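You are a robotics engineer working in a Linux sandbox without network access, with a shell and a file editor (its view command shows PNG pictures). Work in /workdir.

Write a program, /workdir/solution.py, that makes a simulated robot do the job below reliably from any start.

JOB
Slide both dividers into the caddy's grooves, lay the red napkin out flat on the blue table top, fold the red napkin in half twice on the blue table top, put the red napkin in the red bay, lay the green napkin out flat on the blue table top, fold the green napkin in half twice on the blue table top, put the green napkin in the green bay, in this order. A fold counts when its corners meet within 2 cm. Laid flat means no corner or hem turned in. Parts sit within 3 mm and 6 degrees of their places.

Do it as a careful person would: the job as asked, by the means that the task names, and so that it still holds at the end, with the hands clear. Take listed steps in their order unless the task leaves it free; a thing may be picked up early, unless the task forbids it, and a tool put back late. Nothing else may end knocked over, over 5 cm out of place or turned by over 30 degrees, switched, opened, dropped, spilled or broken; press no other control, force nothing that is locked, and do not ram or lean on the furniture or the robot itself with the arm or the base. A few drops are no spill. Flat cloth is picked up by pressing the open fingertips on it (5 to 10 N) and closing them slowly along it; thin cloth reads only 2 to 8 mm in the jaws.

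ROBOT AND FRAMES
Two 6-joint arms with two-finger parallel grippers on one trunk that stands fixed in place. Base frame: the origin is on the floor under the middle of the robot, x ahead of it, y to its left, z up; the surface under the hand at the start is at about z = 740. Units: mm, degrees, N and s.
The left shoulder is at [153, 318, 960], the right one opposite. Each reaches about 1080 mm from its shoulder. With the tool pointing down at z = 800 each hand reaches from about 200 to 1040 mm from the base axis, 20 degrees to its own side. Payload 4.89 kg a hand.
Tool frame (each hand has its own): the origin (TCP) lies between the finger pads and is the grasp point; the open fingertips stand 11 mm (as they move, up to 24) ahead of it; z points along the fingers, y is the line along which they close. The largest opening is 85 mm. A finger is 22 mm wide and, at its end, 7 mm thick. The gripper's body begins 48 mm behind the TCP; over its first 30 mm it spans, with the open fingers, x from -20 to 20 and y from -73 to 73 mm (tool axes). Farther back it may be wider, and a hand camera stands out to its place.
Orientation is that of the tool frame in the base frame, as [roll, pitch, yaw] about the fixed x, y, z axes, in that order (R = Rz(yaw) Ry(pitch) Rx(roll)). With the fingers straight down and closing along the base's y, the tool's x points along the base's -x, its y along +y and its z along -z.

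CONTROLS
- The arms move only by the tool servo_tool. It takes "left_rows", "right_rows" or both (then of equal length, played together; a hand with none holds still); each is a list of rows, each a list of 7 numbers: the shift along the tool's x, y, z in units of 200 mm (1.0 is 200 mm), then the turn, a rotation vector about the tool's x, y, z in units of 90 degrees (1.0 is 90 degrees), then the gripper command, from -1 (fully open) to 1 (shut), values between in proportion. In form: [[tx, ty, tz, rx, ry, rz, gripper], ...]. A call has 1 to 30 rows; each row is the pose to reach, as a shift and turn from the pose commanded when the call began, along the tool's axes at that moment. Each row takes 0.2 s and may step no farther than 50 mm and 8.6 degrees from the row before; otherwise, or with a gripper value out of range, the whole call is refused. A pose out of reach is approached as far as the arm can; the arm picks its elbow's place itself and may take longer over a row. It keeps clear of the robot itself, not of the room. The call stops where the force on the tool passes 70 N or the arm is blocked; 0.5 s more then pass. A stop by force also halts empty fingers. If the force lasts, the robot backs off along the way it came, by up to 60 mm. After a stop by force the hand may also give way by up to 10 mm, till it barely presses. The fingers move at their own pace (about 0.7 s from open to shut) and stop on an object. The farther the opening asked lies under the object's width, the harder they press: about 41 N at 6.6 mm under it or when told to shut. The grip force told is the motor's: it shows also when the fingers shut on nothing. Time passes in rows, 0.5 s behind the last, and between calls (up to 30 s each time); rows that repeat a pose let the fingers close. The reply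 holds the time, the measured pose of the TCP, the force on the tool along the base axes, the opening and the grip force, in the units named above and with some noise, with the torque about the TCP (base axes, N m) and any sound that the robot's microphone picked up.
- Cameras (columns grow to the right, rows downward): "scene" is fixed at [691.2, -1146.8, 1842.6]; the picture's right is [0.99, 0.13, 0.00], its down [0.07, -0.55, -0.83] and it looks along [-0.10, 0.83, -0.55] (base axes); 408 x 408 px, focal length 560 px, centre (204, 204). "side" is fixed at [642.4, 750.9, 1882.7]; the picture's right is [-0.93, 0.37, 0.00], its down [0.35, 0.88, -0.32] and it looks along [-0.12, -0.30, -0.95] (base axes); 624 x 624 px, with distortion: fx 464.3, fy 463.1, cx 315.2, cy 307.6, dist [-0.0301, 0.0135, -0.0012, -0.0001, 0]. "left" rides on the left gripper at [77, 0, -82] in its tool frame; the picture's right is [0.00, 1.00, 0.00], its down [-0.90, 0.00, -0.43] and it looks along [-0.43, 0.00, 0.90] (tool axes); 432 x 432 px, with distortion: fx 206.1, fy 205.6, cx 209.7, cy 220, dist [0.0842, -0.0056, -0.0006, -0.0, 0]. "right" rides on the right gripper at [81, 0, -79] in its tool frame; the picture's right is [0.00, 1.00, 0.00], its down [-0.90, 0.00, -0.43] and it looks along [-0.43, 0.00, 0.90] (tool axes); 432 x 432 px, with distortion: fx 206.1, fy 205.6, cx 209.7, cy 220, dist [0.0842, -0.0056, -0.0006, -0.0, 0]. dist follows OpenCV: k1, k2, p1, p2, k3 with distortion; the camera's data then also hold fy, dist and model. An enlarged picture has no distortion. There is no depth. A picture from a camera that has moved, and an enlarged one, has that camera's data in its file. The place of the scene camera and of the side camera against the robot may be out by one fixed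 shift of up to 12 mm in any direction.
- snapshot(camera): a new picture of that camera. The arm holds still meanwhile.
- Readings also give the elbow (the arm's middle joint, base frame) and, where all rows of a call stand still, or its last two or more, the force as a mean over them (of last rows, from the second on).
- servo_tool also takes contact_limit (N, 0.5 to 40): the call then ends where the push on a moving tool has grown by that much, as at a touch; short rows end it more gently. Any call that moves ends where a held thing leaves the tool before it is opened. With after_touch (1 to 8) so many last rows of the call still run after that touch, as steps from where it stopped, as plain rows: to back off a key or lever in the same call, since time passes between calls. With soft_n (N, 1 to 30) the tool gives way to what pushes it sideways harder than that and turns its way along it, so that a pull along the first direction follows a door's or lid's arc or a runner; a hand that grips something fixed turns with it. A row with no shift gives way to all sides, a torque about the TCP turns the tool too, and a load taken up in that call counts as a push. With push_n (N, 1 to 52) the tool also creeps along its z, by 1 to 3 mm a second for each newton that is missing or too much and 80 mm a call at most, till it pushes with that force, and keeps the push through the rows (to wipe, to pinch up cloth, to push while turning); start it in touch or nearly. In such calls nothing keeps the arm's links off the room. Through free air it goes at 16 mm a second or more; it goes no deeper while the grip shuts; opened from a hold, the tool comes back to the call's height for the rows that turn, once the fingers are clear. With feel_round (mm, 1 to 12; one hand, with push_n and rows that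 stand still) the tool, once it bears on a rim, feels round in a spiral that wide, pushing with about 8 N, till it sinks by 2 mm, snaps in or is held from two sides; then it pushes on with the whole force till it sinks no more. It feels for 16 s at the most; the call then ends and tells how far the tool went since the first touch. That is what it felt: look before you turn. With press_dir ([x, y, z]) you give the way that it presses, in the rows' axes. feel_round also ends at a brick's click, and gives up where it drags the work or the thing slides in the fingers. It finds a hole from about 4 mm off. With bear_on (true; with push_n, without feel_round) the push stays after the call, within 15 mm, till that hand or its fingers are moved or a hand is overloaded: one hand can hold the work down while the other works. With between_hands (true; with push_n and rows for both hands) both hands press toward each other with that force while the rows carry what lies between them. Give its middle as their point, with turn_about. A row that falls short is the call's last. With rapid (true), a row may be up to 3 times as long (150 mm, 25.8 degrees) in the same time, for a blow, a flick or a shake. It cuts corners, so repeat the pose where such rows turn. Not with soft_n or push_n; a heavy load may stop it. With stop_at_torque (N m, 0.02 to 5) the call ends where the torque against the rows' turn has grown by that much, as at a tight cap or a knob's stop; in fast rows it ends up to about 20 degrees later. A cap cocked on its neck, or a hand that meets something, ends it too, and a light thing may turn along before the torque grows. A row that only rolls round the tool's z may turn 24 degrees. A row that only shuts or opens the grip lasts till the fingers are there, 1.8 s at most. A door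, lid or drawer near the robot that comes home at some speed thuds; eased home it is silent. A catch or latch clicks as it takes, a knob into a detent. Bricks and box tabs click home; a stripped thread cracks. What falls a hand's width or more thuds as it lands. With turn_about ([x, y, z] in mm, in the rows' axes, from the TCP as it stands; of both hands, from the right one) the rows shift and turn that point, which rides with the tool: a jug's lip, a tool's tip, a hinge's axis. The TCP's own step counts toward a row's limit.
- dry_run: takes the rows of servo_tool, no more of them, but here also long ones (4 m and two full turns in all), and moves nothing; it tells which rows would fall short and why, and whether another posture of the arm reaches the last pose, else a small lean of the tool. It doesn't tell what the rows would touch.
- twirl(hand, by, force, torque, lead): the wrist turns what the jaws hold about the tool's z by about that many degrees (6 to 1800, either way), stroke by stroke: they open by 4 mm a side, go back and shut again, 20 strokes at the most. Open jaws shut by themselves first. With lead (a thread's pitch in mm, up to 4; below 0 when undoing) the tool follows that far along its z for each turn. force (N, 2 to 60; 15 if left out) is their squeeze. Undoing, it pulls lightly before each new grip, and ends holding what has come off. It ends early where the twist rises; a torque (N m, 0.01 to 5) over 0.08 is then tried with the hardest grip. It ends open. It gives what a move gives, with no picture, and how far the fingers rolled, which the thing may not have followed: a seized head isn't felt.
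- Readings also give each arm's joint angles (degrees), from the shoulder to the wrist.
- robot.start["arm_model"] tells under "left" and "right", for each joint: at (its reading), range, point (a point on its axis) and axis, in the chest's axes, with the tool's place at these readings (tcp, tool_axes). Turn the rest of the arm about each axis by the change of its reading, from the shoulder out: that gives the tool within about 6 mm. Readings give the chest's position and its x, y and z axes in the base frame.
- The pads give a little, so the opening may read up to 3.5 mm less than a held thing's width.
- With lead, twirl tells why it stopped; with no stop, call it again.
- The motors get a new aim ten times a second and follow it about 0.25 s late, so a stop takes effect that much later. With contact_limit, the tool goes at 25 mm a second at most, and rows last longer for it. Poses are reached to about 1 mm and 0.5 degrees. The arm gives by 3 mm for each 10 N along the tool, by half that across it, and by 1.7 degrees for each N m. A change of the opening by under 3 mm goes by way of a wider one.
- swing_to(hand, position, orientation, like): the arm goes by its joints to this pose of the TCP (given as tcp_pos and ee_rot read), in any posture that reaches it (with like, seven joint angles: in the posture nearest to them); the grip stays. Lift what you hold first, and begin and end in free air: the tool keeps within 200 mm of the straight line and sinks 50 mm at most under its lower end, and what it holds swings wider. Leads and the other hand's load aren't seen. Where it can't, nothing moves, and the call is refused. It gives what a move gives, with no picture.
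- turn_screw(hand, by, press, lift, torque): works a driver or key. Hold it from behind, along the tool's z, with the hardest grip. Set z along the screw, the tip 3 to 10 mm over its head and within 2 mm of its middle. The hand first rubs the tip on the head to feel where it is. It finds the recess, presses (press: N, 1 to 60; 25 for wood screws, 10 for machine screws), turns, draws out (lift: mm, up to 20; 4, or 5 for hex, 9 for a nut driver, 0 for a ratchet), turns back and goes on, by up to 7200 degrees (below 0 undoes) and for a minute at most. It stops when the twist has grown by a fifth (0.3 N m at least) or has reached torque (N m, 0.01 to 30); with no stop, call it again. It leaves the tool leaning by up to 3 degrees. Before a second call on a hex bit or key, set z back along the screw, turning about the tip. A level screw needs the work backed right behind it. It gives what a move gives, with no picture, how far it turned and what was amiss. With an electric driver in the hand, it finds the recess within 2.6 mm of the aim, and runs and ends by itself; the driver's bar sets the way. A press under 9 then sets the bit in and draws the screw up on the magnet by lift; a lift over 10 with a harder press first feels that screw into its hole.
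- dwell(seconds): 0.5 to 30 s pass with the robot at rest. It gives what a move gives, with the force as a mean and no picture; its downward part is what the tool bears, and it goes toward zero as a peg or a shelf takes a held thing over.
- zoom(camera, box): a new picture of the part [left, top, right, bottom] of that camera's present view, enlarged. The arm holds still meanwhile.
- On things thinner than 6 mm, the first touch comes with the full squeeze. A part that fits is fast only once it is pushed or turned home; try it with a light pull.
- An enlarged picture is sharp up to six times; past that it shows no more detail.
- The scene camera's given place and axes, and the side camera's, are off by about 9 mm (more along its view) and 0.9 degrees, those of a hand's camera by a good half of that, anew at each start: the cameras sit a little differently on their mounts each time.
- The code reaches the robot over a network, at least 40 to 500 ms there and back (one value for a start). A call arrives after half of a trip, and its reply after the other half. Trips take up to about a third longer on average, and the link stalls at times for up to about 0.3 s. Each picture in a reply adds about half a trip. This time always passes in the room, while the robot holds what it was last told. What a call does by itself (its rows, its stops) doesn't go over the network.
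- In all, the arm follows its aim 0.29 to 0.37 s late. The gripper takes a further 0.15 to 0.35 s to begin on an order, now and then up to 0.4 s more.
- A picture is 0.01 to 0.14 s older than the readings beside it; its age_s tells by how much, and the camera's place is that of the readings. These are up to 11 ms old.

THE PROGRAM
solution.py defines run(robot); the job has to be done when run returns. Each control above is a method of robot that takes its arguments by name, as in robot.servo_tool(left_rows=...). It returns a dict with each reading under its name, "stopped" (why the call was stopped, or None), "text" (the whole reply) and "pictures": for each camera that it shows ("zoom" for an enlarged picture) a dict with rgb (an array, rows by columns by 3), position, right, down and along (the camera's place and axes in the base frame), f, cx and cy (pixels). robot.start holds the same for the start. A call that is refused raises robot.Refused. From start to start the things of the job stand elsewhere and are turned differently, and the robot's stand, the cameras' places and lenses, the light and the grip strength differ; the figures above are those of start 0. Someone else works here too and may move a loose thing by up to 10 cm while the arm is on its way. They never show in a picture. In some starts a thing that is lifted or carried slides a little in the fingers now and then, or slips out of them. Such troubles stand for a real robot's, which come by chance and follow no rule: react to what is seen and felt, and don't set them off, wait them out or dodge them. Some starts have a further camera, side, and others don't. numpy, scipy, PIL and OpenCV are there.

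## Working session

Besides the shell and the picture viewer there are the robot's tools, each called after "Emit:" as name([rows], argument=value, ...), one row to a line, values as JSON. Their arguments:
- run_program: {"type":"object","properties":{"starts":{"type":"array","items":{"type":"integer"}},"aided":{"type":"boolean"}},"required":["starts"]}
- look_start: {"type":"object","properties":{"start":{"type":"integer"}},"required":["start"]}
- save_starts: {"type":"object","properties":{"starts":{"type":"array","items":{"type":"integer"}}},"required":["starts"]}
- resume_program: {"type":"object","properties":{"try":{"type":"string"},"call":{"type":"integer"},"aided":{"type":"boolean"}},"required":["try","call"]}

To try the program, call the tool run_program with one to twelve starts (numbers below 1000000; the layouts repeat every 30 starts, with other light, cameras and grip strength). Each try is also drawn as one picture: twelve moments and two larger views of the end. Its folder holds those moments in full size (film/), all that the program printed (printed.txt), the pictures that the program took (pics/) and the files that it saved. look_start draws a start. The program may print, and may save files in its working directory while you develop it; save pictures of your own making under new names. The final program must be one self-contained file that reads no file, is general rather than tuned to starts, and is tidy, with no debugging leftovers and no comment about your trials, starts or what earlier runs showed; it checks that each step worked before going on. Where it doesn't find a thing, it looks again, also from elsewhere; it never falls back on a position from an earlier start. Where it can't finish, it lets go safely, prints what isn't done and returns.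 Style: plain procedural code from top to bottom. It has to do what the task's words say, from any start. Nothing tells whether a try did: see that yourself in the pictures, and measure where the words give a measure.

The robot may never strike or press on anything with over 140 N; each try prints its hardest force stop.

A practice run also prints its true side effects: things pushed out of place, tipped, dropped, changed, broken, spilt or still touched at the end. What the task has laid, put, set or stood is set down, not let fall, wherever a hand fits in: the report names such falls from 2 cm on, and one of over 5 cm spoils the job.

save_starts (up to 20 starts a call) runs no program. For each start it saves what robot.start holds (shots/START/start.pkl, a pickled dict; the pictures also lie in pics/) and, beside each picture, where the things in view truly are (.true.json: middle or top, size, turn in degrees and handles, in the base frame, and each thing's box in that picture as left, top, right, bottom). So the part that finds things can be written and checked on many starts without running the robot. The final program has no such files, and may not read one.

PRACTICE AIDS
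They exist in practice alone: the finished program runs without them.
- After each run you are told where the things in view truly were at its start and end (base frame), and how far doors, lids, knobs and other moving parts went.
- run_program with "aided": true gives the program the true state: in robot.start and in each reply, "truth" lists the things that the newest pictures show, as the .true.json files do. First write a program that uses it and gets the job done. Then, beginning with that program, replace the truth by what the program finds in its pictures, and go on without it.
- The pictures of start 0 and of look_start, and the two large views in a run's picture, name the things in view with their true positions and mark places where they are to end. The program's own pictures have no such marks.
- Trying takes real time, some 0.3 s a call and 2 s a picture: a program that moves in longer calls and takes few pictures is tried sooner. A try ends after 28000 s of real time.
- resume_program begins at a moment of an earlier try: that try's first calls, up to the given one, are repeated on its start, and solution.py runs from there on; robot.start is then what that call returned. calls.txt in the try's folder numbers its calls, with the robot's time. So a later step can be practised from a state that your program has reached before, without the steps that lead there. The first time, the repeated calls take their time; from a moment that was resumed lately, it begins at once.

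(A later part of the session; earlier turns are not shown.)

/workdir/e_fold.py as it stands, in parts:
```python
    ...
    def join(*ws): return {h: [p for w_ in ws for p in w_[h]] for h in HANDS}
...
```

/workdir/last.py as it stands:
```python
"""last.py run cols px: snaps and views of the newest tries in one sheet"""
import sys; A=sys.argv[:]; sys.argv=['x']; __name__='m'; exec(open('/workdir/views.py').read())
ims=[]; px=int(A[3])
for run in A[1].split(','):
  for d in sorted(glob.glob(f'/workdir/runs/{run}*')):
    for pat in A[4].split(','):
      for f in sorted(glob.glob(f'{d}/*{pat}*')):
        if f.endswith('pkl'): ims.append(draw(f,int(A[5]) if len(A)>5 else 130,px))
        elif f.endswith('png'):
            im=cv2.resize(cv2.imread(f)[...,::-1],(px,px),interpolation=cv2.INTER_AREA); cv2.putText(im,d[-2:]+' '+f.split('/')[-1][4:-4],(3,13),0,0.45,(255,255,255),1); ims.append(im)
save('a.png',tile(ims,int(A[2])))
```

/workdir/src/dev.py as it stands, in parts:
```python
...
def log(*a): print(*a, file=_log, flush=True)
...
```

View /workdir/v/a.png

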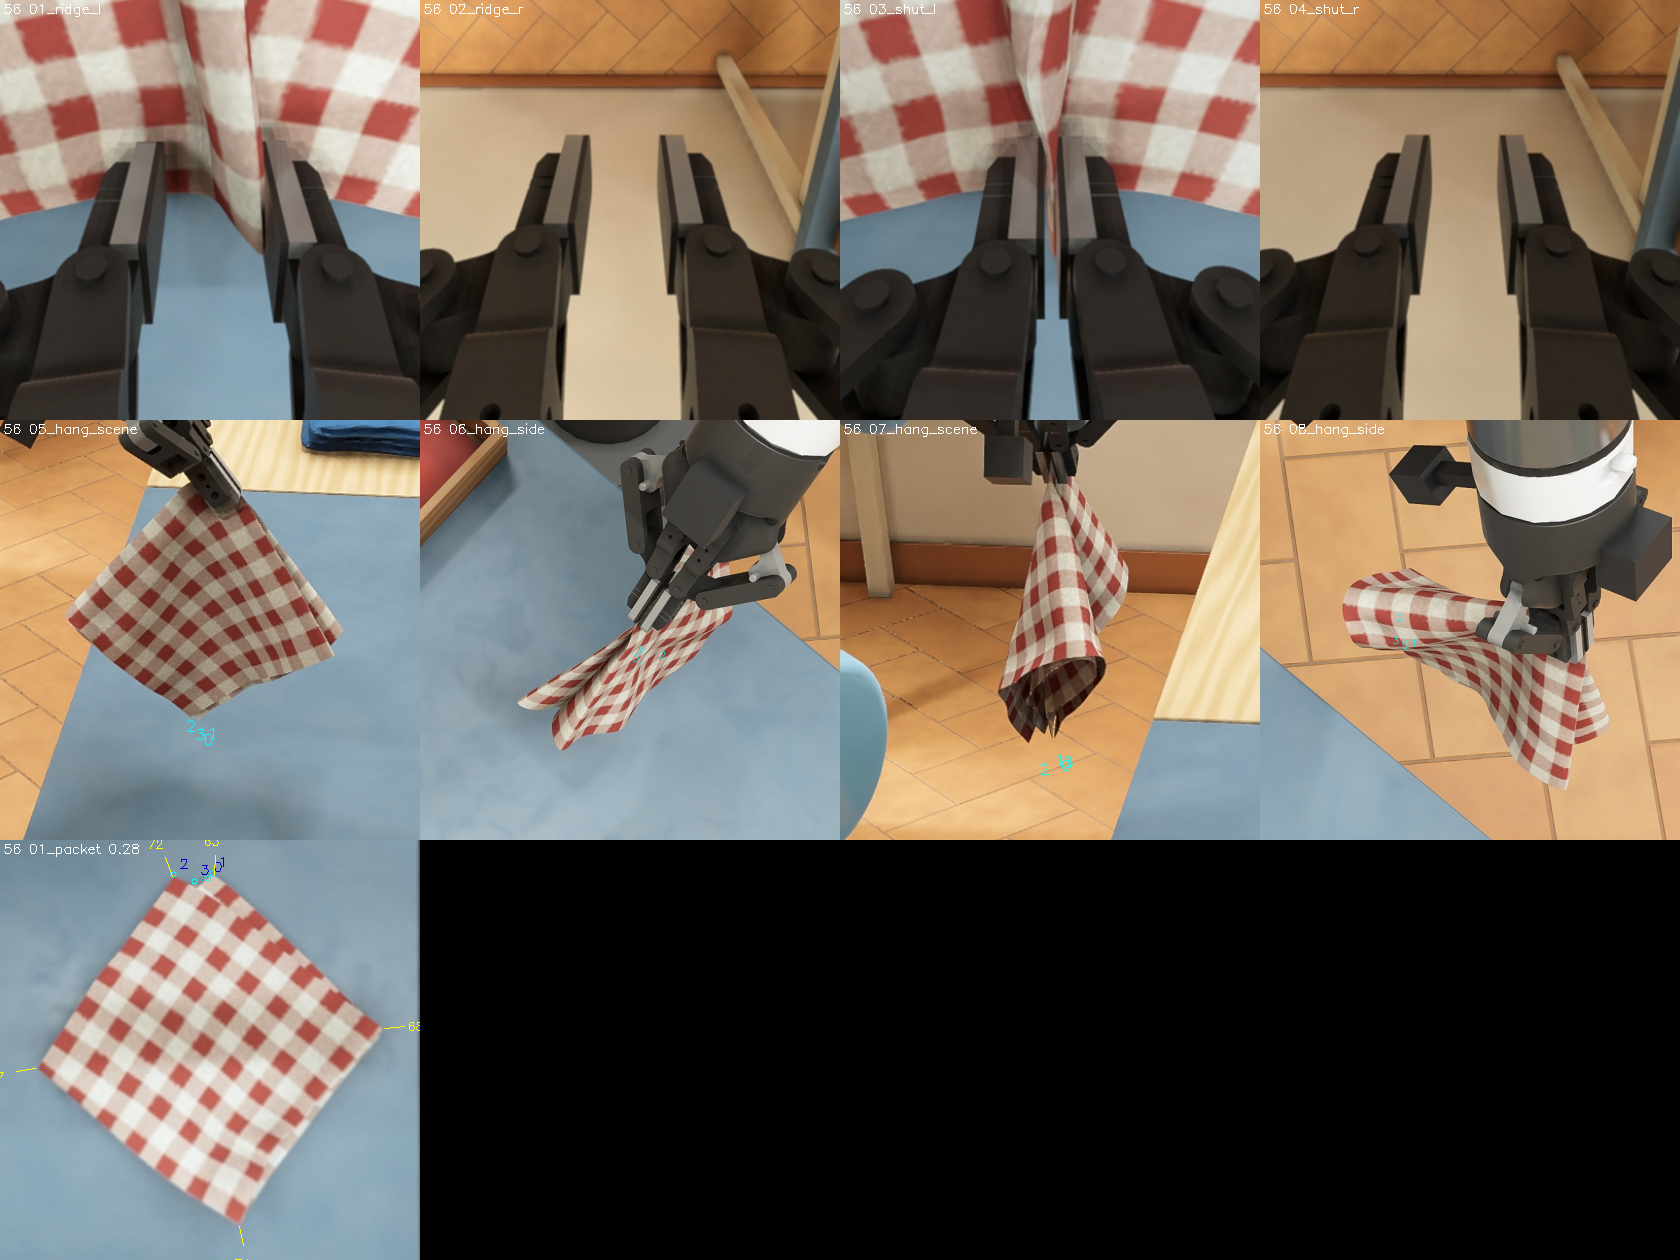

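```bash
cd /workdir; python3 last.py 050_start56,050_start58,050_start51,050_start55,050_start50,050_start54 8 240 snap01,snap02,snap03,snap04 && echo ok
```

```text
ok
```

View /workdir/v/a.png

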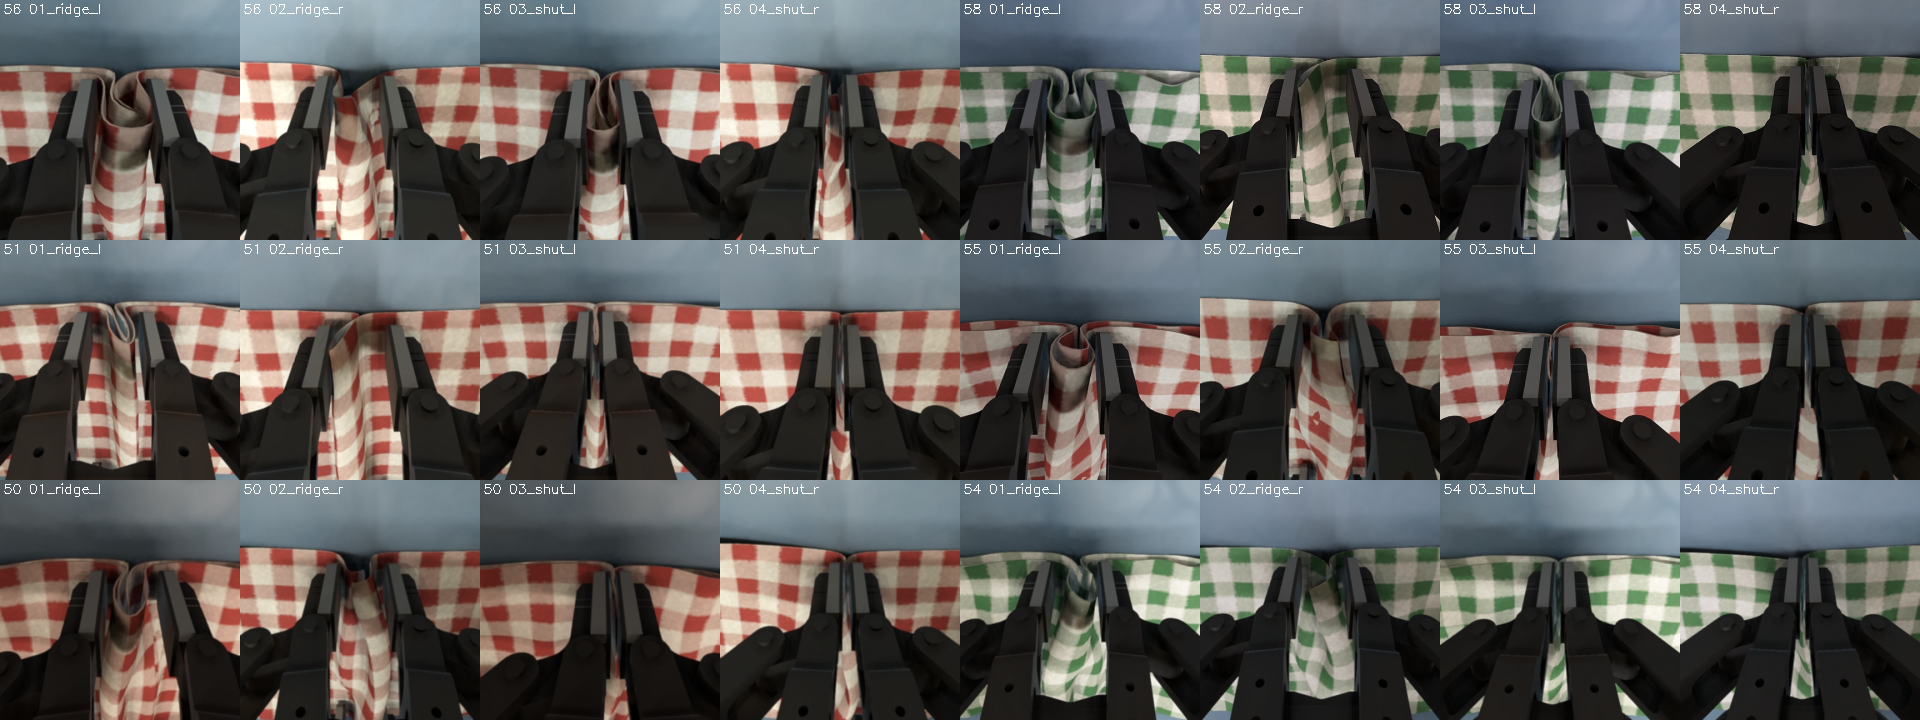

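```bash
cd /workdir; cat > /tmp/j.py <<'E'
import re,glob,sys,numpy as np
for run in sys.argv[1:]:
  for d in sorted(glob.glob(f'/workdir/runs/{run}_start*')):
    L=open(d+'/log.txt').read().split('\n')
    for i,l in enumerate(L):
        if l.startswith('VARIANT'): v=eval(l[8:])
        if 'fold 2 at' in l:
            p=[np.array(x.split(),float) for x in re.findall(r'\[([-\d. ]+)\]',l)[1:]]
            st={m[1]:np.array(eval(m[2]),float) for k in L[i-4:i+70] if (m:=re.match(r'STATE \d+ (\w+) (\[\[.*\]\])',k)) and m[1] in('strip','gathered','packet')}
            fl=[k for k in L[:i] if k.startswith('       ([[')]
            if len(st)<3: continue
            j=max(n for n,k in enumerate(L[:i]) if 'VIEW' in k and '_flat' in k)
            try: flat=np.array(eval(L[j+1])[0],float)
            except: continue
            o=np.argsort(flat[:,0]); top,bot=sorted(o[:2],key=lambda k:flat[k,1]),sorted(o[2:],key=lambda k:flat[k,1])
            s,g,q=st['strip'],st['gathered'],st['packet']; near=min(p,key=lambda a:a[0])
            w=[k.split('note ')[1] for k in L[i:i+40] if 'note w' in k]
            print(d[-11:],v['colour'][0],v.get('w2'),'off top %5.1f bot %5.1f'%(near[1]-s[top,1].mean(),near[1]-s[bot,1].mean()),'drawn top',(g-s)[top,1].astype(int),'bot',(g-s)[bot,1].astype(int),w[:1],'dx top %3d bot %3d dy %3d %3d'%(q[top[0],0]-q[top[1],0],q[bot[0],0]-q[bot[1],0],q[top[0],1]-q[top[1],1],q[bot[0],1]-q[bot[1],1]))
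E
python3 /tmp/j.py 048 049 050
```

```text
048_start24 r (84, 24) off top  -0.7 bot   2.3 drawn top [ 30 -29] bot [ 29 -29] ['w[4.3, 3.0]'] dx top   5 bot  -1 dy  -2   0
048_start25 r (84, 24) off top  -2.7 bot   2.3 drawn top [ 29 -29] bot [ 30 -29] ['w[4.4, 3.0]'] dx top  10 bot   2 dy   5   1
048_start26 r (84, 24) off top   4.3 bot  -0.7 drawn top [ 28 -29] bot [ 27 -29] ['w[3.0, 2.5]'] dx top -26 bot -30 dy   3 -27
048_start27 r (84, 24) off top  18.9 bot  -0.6 drawn top [ 30 -28] bot [ 30 -28] ['w[2.1, 3.4]'] dx top -66 bot  22 dy -105   3
048_start30 r (84, 18) off top  -2.1 bot   2.4 drawn top [ 33 -34] bot [ 32 -34] ['w[3.4, 2.7]'] dx top   8 bot   1 dy   2   3
048_start31 r (84, 18) off top  -1.0 bot   2.5 drawn top [ 32 -34] bot [ 32 -33] ['w[3.5, 4.4]'] dx top  -3 bot  -4 dy  24  19
048_start32 r (70, 22) off top   0.0 bot  -7.5 drawn top [ 21 -23] bot [ 21 -21] ['w[2.1, 2.2]'] dx top  -7 bot  12 dy  -9  12
048_start33 r (70, 22) off top   1.0 bot   3.5 drawn top [ 22 -22] bot [ 21 -23] ['w[2.7, 2.4]'] dx top -23 bot -35 dy -23 -25
048_start34 r (70, 22) off top  -1.6 bot   2.4 drawn top [ 22 -24] bot [ 22 -24] ['w[2.6, 11.0]'] dx top  -7 bot -26 dy  11  13
048_start35 r (70, 22) off top  -2.5 bot   1.0 drawn top [ 24 -22] bot [ 24 -21] ['w[2.6, 6.2]'] dx top -23 bot -33 dy -11 -11
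049_start37 r (84, 24) off top  -7.4 bot  12.6 drawn top [ 30 -31] bot [ 30 -30] ['w[3.4, 3.5]'] dx top  -9 bot -33 dy   8  -3
049_start38 r (84, 24) off top  -0.2 bot   4.3 drawn top [ 31 -29] bot [ 31 -27] ['w[2.2, 2.8]'] dx top -12 bot  -2 dy   3   9
049_start39 r (84, 24) off top  -4.3 bot   7.7 drawn top [ 31 -29] bot [ 31 -31] ['w[3.1, 3.5]'] dx top   7 bot  -2 dy  24  21
049_start40 r (84, 24) off top  -1.4 bot   2.6 drawn top [ 30 -31] bot [ 30 -31] ['w[2.9, 2.2]'] dx top  13 bot   0 dy   6   3
049_start41 r (84, 24) off top  -0.7 bot   3.8 drawn top [ 32 -31] bot [ 31 -31] ['w[3.7, 2.7]'] dx top   4 bot  -2 dy  -3   0
049_start44 r (84, 24) off top  -2.5 bot   5.0 drawn top [ 30 -31] bot [ 30 -29] ['w[10.6, 2.8]'] dx top   1 bot  -2 dy   1   3
049_start45 r (84, 24) off top  -8.1 bot   3.4 drawn top [ 26 -25] bot [ 23 -24] ['w[2.7, 2.8]'] dx top   1 bot -26 dy   5  11
049_start46 r (84, 24) off top  -4.1 bot   3.4 drawn top [ 31 -30] bot [ 30 -29] ['w[3.3, 2.5]'] dx top  13 bot   1 dy  -9   2
050_start48 r (84, 24) off top   4.1 bot  -5.9 drawn top [ 26 -29] bot [ 28 -28] ['w[2.7, 2.9]'] dx top -14 bot   3 dy -21  10
050_start49 g (84, 24) off top   0.3 bot  -2.7 drawn top [ 32 -32] bot [ 32 -28] ['w[3.0, 8.6]'] dx top -10 bot   4 dy -16  12
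050_start50 r (84, 24) off top  -1.5 bot   0.5 drawn top [ 31 -29] bot [ 30 -28] ['w[3.3, 4.1]'] dx top  -8 bot  -1 dy   9  16
050_start51 r (84, 24) off top  -2.0 bot   3.0 drawn top [ 28 -31] bot [ 29 -29] ['w[3.2, 2.8]'] dx top   2 bot   1 dy  -3   4
050_start53 g (84, 24) off top  -5.2 bot   2.8 drawn top [ 31 -31] bot [ 30 -30] ['w[5.5, 2.7]'] dx top  12 bot   0 dy  -1   7
050_start54 g (84, 24) off top  -1.7 bot   0.3 drawn top [ 31 -30] bot [ 32 -30] ['w[3.2, 2.5]'] dx top -11 bot  -7 dy -13  -8
050_start55 r (84, 24) off top  -2.3 bot   4.7 drawn top [ 28 -28] bot [ 27 -25] ['w[3.3, 2.2]'] dx top -10 bot -29 dy -13 -21
050_start55 g (84, 24) off top  -1.6 bot  -0.6 drawn top [ 31 -29] bot [ 30 -28] ['w[3.1, 2.3]'] dx top  11 bot  -2 dy  -2  -6
050_start56 r (84, 24) off top  -1.9 bot   1.6 drawn top [ 31 -31] bot [ 30 -29] ['w[11.7, 8.2]'] dx top  17 bot -12 dy  25   8
```

```bash
cd /workdir; cat > /tmp/tr.py <<'E'
import re,sys,numpy as np
for a in sys.argv[1:]:
    run,s=a.split(':')[:2]; L=open(f'/workdir/runs/{run}_start{s}/log.txt').read().split('\n')
    js=[n for n,l in enumerate(L) if '_triangle' in l]; j=js[int(a.split(':')[2]) if a.count(':')>1 else 0]; out=[]
    k=max(n for n in range(j) if '_kite' in L[n])
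    for n in range(k,j):
        if 'carried' in L[n] and 'right' in L[n]:
            h=eval(L[n].split('carried ')[1])['left'][0]; t=eval(L[n+1])
            if t: c=np.array(t[0]); out.append('%d,%d: %d,%d/%d,%d'%(h[0],h[2]-740,c[1,0]-h[0],c[1,2]-741,c[3,0]-h[0],c[3,2]-741))
    print(s,' | '.join(out))
E
python3 /tmp/tr.py 050:48 050:56 048:25 048:31 048:34 050:49 050:50 050:51 050:52 050:54 050:59
```

```text
48 760,260: 10,52/4,74 | 700,260: 14,52/8,75 | 700,222: 2,15/4,38 | 660,190: 28,0/-7,5 | 630,150: 60,1/23,0 | 590,90: 100,1/63,0 | 520,20: 171,1/132,0 | 500,6: 191,1/152,0
56 760,260: 20,58/-11,85 | 700,260: 29,58/14,88 | 700,222: 34,19/1,49 | 660,190: 46,0/-1,16 | 630,150: 80,0/26,0 | 590,90: 120,0/66,0 | 520,20: 190,0/136,1 | 500,6: 211,0/150,0
25 760,260: 22,53/-15,79 | 700,260: 47,54/-8,78 | 700,222: 35,13/-22,43 | 660,190: 53,0/-20,11 | 630,150: 83,1/-18,0 | 590,90: 125,2/17,0 | 520,20: 193,1/82,0 | 500,6: 199,1/90,0
31 760,260: 26,54/-19,86 | 700,260: -7,55/-28,88 | 700,222: 29,15/-25,50 | 660,190: 47,0/-27,19 | 630,150: 74,6/-44,0 | 590,90: 114,6/-6,0 | 520,20: 184,6/63,0 | 500,6: 203,6/70,0
34 760,260: 13,63/-13,87 | 700,260: 39,62/19,91 | 700,222: 17,22/4,50 | 660,190: 35,0/-5,18 | 630,150: 64,4/28,0 | 590,90: 103,4/68,0 | 520,20: 173,4/137,0 | 500,6: 191,4/147,0
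49 760,260: 17,53/-31,75 | 700,260: 29,50/-13,72 | 700,222: 15,13/-26,37 | 660,190: 49,0/-36,4 | 630,150: 79,0/-16,0 | 590,90: 119,0/22,0 | 520,20: 189,0/92,0 | 500,6: 204,0/105,0
50 760,260: 34,40/-18,89 | 700,260: 37,39/-9,90 | 700,222: 20,0/-20,55 | 660,190: 64,2/-12,21 | 630,150: 93,3/-11,0 | 590,90: 134,3/29,0 | 520,20: 200,3/99,0 | 500,6: 210,3/116,0
51 760,260: 11,66/-24,82 | 700,260: 15,64/-22,82 | 700,222: 14,26/-14,44 | 660,190: 16,0/-43,19 | 630,150: 45,0/3,0 | 590,90: 83,0/43,0 | 520,20: 153,0/113,0 | 500,6: 169,0/125,0
52 760,260: 11,48/-12,97 | 700,260: 53,49/-21,98 | 700,222: 24,8/-14,60 | 660,190: 62,0/-17,29 | 630,150: 91,2/10,10 | 590,90: 132,2/39,0 | 520,20: 202,2/108,0 | 500,6: 212,2/116,0
54 760,260: 32,58/-8,85 | 700,260: 26,54/-5,85 | 700,222: 41,16/-9,48 | 660,190: 58,0/-6,16 | 630,150: 89,4/13,0 | 590,90: 129,4/54,0 | 520,20: 198,4/124,0 | 500,6: 209,4/135,0
59 760,260: 23,63/-18,89 | 700,260: 56,64/10,88 | 700,222: 31,22/-8,49 | 660,190: 39,0/-19,18 | 630,150: 68,7/16,0 | 590,90: 107,7/56,0 | 520,20: 177,7/126,0 | 500,6: 195,7/140,0
```

```bash
cd /workdir; ls; wc -l src/*.py; cat src/a_motion.py src/b_camera.py
```

```text
brief.py
corners.py
dv.py
e.py
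e034.py
e_fold.py
kin.py
last.py
last.sh
lib0.py
lib1.py
mk.sh
mock.py
mont.py
off.py
per0.py
pics
runs
seq.py
shots
solution.py
src
src_033
src_045
src_046
src_048
src_049
st.py
start0
t1.py
tab.py
v
views.py
  178 src/a_motion.py
   80 src/b_camera.py
  149 src/c_caddy.py
   58 src/d_table.py
   75 src/dev.py
  279 src/e_divider.py
  134 src/f_cloth.py
  141 src/g_handle.py
  252 src/h_napkin.py
  171 src/i_fold.py
 1517 total
import cv2
import numpy as np
from scipy import ndimage, optimize
from scipy.spatial.transform import Rotation

HANDS = ('left', 'right')
SHOULDER = {'left': np.array([60.0, 420.0, 960.0]), 'right': np.array([60.0, -420.0, 960.0])}
TIP = 24.0  # the shut fingertips stand this far ahead of the TCP

world = {}  # the robot, its last reply and what has been measured
aim = {}    # per hand: fingertip x, y, z, yaw, lean along x, lean along y, opening
told = {}   # per hand: the tool pose last commanded


# ---------------------------------------------------------------- geometry

def vec(*parts):
    return np.hstack(parts).astype(float)


def norm(v):
    return np.linalg.norm(v, axis=-1)


def unit(v):
    return np.asarray(v, float) / norm(v)


def cross(a, b):
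    return a[..., 0] * b[..., 1] - a[..., 1] * b[..., 0]


def heading(v):
    return np.degrees(np.arctan2(v[1], v[0]))


def towards(angle):
    return vec(np.cos(np.radians(angle)), np.sin(np.radians(angle)))


def wrap(angle, low=-180, period=360):
    return (angle - low) % period + low


# ---------------------------------------------------------------- moving

def reading(hand, name):
    return world['reply'][f'{hand}_{name}']


def measured_pose(hand):
    turn = Rotation.from_euler('xyz', reading(hand, 'ee_rot'), degrees=True)
    return vec(reading(hand, 'tcp_pos')), turn.as_matrix()


def tip_rise(opening):
    """How far open fingertips stand behind shut ones."""
    return TIP + 32.6 - np.sqrt(57.15 ** 2 - (opening / 2 - 4.9) ** 2)


def leaning(lean):
    return Rotation.from_rotvec([lean[1], -lean[0], 0], degrees=True)


def wrist_middle(hand, place):
    """The yaw at which the wrist is in the middle of its range, with the hand at this place."""
    out = place - SHOULDER[hand][:2]
    return heading(out) + np.degrees(np.arcsin(127 / norm(out))) * (1 if hand == 'left' else -1)


def wrist_yaw(hand, place, yaw):
    """The yaw, or the nearest to it, that the wrist can take at this place."""
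    middle = wrist_middle(hand, place)
    return middle + np.clip(wrap(yaw - middle), -163, 163)


def tool_pose(hand, goal):
    """The TCP pose for an aim. The hand leans outward where it would not reach upright."""
    out = goal[:2] - SHOULDER[hand][:2]
    tilts = np.radians(np.arange(0, 35, 0.25))
    ahead = np.sqrt(out @ out - 127 ** 2) - 266 * np.sin(tilts) - 100 * np.cos(tilts)
    above = goal[2] + 266 * np.cos(tilts) - 100 * np.sin(tilts) - SHOULDER[hand][2]
    need = np.degrees(tilts[np.argmax(vec(np.hypot(ahead, above)[:-1], 0) < 810)])
    lean = goal[4:6] + (unit(out) * max(0, need - goal[4:6] @ unit(out)) if need else 0)
    yaw = np.clip(goal[3], *(wrist_middle(hand, goal[:2]) + vec(-166, 166)))
    axes = (leaning(lean) * Rotation.from_euler('z', yaw, degrees=True)).as_matrix() * [-1, 1, -1]
    return goal[:3] - axes[:, 2] * TIP, axes


def take_stock(hand):
    """Make the aim what the arm really does."""
    told[hand] = place, axes = measured_pose(hand)
    fingers = axes[:, 2]
    lean = fingers[:2] / max(norm(fingers[:2]), 1e-9) * np.degrees(np.arccos(min(1, -fingers[2])))
    upright = leaning(lean).inv().apply(axes[:, 1])
    joints = reading(hand, 'joint angles')
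    wound = (joints[6] - joints[0]) * (1 if hand == 'left' else -1)
    opening = aim[hand][6] if hand in aim else min(85, reading(hand, 'gripper_width'))
    aim[hand] = vec(place + fingers * TIP, wrap(heading(upright) - 90, wound - 180), lean, opening)


def play(paths, **options):
    """Run the hands through lists of aims. Returns why they ended early, or None."""
    for first in range(0, len(next(iter(paths.values()))), 30):
        rows = {}
        for hand, path in paths.items():
            start, start_axes = told[hand]
            rows[hand + '_rows'] = []
            for aim[hand] in path[first:first + 30]:
                told[hand] = place, axes = tool_pose(hand, aim[hand])
                turn = Rotation.from_matrix(start_axes.T @ axes).as_rotvec(degrees=True)
                grip = np.clip(1 - 2 * aim[hand][6] / 85, -1, 1)
                rows[hand + '_rows'].append(vec(start_axes.T @ (place - start) / 200, turn / 90, grip).tolist())
        world['reply'] = world['robot'].servo_tool(**rows, **options)
        short = 'out of reach' in world['reply']['text']
        if world['reply']['stopped'] or short:
            for hand in paths:
                take_stock(hand)
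            return world['reply']['stopped'] or 'out of reach'
    return None


def to(at=None, z=None, yaw=None, lean=None, opening=None, by=None):
    """A waypoint; what is left out stays as it is."""
    return dict(at=at, z=z, yaw=yaw, lean=lean, opening=opening, by=by)


def reached(start, waypoint):
    goal = start.copy()
    for key, part in (('at', slice(0, 2)), ('z', 2), ('yaw', 3), ('lean', slice(4, 6)), ('opening', 6)):
        if waypoint[key] is not None:
            goal[part] = waypoint[key]
    if waypoint['by'] is not None:
        goal[:3] += waypoint['by']
    return goal


def rows_allowed(hand, path):
    poses = [tool_pose(hand, goal) for goal in path]
    return all(norm(a[0] - b[0]) < 47 and Rotation.from_matrix(a[1].T @ b[1]).magnitude() < np.radians(7.8)
               for a, b in zip(poses, poses[1:]))


def move(ways, step=45, **options):
    """Move the hands together through their waypoints, by at most step mm a row."""
    paths = {hand: [aim[hand]] for hand in ways}
    for k in range(max(map(len, ways.values()))):
        legs = {hand: (paths[hand][-1], reached(paths[hand][-1], way[k] if k < len(way) else to()))
                for hand, way in ways.items()}
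        count = max(1, *(int(np.ceil(norm(b[:3] - a[:3]) / step - 1e-6)) for a, b in legs.values()))
        while not all(rows_allowed(hand, np.linspace(a, b, count + 1)) for hand, (a, b) in legs.items()):
            count += 1
        for hand, (a, b) in legs.items():
            paths[hand] += list(np.linspace(a, b, count + 1)[1:])
    return play({hand: path[1:] for hand, path in paths.items()}, **options)


def go(hand, *waypoints, **options):
    return move({hand: waypoints}, **options)


def go_all(hands, *waypoints, **options):
    return move({hand: waypoints for hand in hands}, **options)


def settle(*hands, within=0.4):
    """Take out the small difference between the aims and the measured poses."""
    goals = {hand: [aim[hand]] for hand in hands}
    for _ in range(4):
        for hand in hands:
            take_stock(hand)
        errors = [norm(aim[hand][:3] - goals[hand][0][:3]) for hand in hands]
        if max(errors) < within:
            aim.update({hand: goals[hand][0] for hand in hands})
            return
        play(goals)


# ---------------------------------------------------------------- cameras

def project(picture, points):
    local = (np.asarray(points, float) - picture['position']) @ picture['axes']
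    return local[..., :2] / np.maximum(local[..., 2:], 1e-3) * picture['f'] + picture['centre']


def corrected(picture, error):
    """The picture with its camera shifted and turned by the error of the mount."""
    return dict(picture, position=picture['position'] + picture['axes'] @ error[:3],
                axes=picture['axes'] @ Rotation.from_rotvec(error[3:], degrees=True).as_matrix())


def camera_data(shot):
    return dict(rgb=np.ascontiguousarray(shot['rgb']), position=vec(shot['position']), f=shot['f'],
                axes=np.array([shot['right'], shot['down'], shot['along']], float).T, centre=vec(shot['cx'], shot['cy']) - 0.5)


def note_camera(hand, shot):
    """Keep the hand camera's data in the tool's frame."""
    place, axes = measured_pose(hand)
    camera = camera_data(shot)
    world['camera', hand] = dict(camera, position=axes.T @ (camera['position'] - place), axes=axes.T @ camera['axes'])
    world['error', hand] = np.zeros(6)


def photo(hand, points=None):
    """An enlarged picture of the hand camera that takes in these points, or else its whole view."""
    camera = world['camera', hand]
    width = len(camera['rgb'])
    box = [0, 0, width, width]
    place, axes = measured_pose(hand)
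    if points is not None:
        pixels = np.clip(project(camera, (np.asarray(points) - place) @ axes), 0, width)
        half = np.clip(np.ptp(pixels, axis=0).max() / 2 + 4, 30, width / 2)
        middle = np.clip((pixels.min(0) + pixels.max(0)) / 2, half, width - half)
        box = [int(v) for v in vec(middle - half, middle + half)]
    shot = world['robot'].zoom(camera=hand, box=box)['pictures']['zoom']
    picture = corrected(camera_data(shot), world['error', hand])
    picture['fingers'] = project(picture, place + axes @ vec(15, 0, TIP - tip_rise(aim[hand][6])))[1]
    return picture


def square(centre, size, z):
    return [vec(vec(centre) + size / 2 * vec(i, j), z) for i in (-1, 1) for j in (-1, 1)]


def on_plane(picture, pixels, z):
    """Where the rays through these pixels meet the level plane at height z."""
    flat = (np.asarray(pixels, float) - picture['centre']) / picture['f']
    rays = flat @ picture['axes'][:, :2].T + picture['axes'][:, 2]
    return picture['position'][:2] + rays[..., :2] * (z - picture['position'][2]) / rays[..., 2:]


def top_view(picture, low, high, z, step=1.0):
    """The picture redrawn from straight above on the plane at height z; rows run along x."""
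    x, y = np.meshgrid(np.arange(low[0], high[0], step), np.arange(low[1], high[1], step), indexing='ij')
    pixels = project(picture, np.stack([x, y, np.full(x.shape, z)], -1)).astype(np.float32)
    rgb = cv2.remap(picture['rgb'].astype(np.float32), pixels[..., 0], pixels[..., 1], cv2.INTER_LINEAR,
                    borderMode=cv2.BORDER_REPLICATE)
    seen = ((pixels >= 0) & (pixels <= len(picture['rgb']) - 1)).all(-1)
    return dict(rgb=rgb, seen=seen, origin=vec(low), step=step, places=np.stack([x, y], -1), pixels=pixels)


def sample(view, layer, points):
    index = (np.asarray(points) - view['origin']) / view['step']
    return ndimage.map_coordinates(layer, [index[..., 0], index[..., 1]], order=1, mode='nearest')


def largest(mask):
    labels, count = ndimage.label(mask)
    return labels == 1 + np.argmax(np.bincount(labels.ravel(), minlength=2)[1:]) if count else mask


def outline(mask):
    """The outer border of a mask as (column, row) pairs."""
    borders = cv2.findContours(mask.astype(np.uint8), cv2.RETR_EXTERNAL, cv2.CHAIN_APPROX_NONE)[0]
    return max(borders, key=len)[:, 0].astype(float)
```

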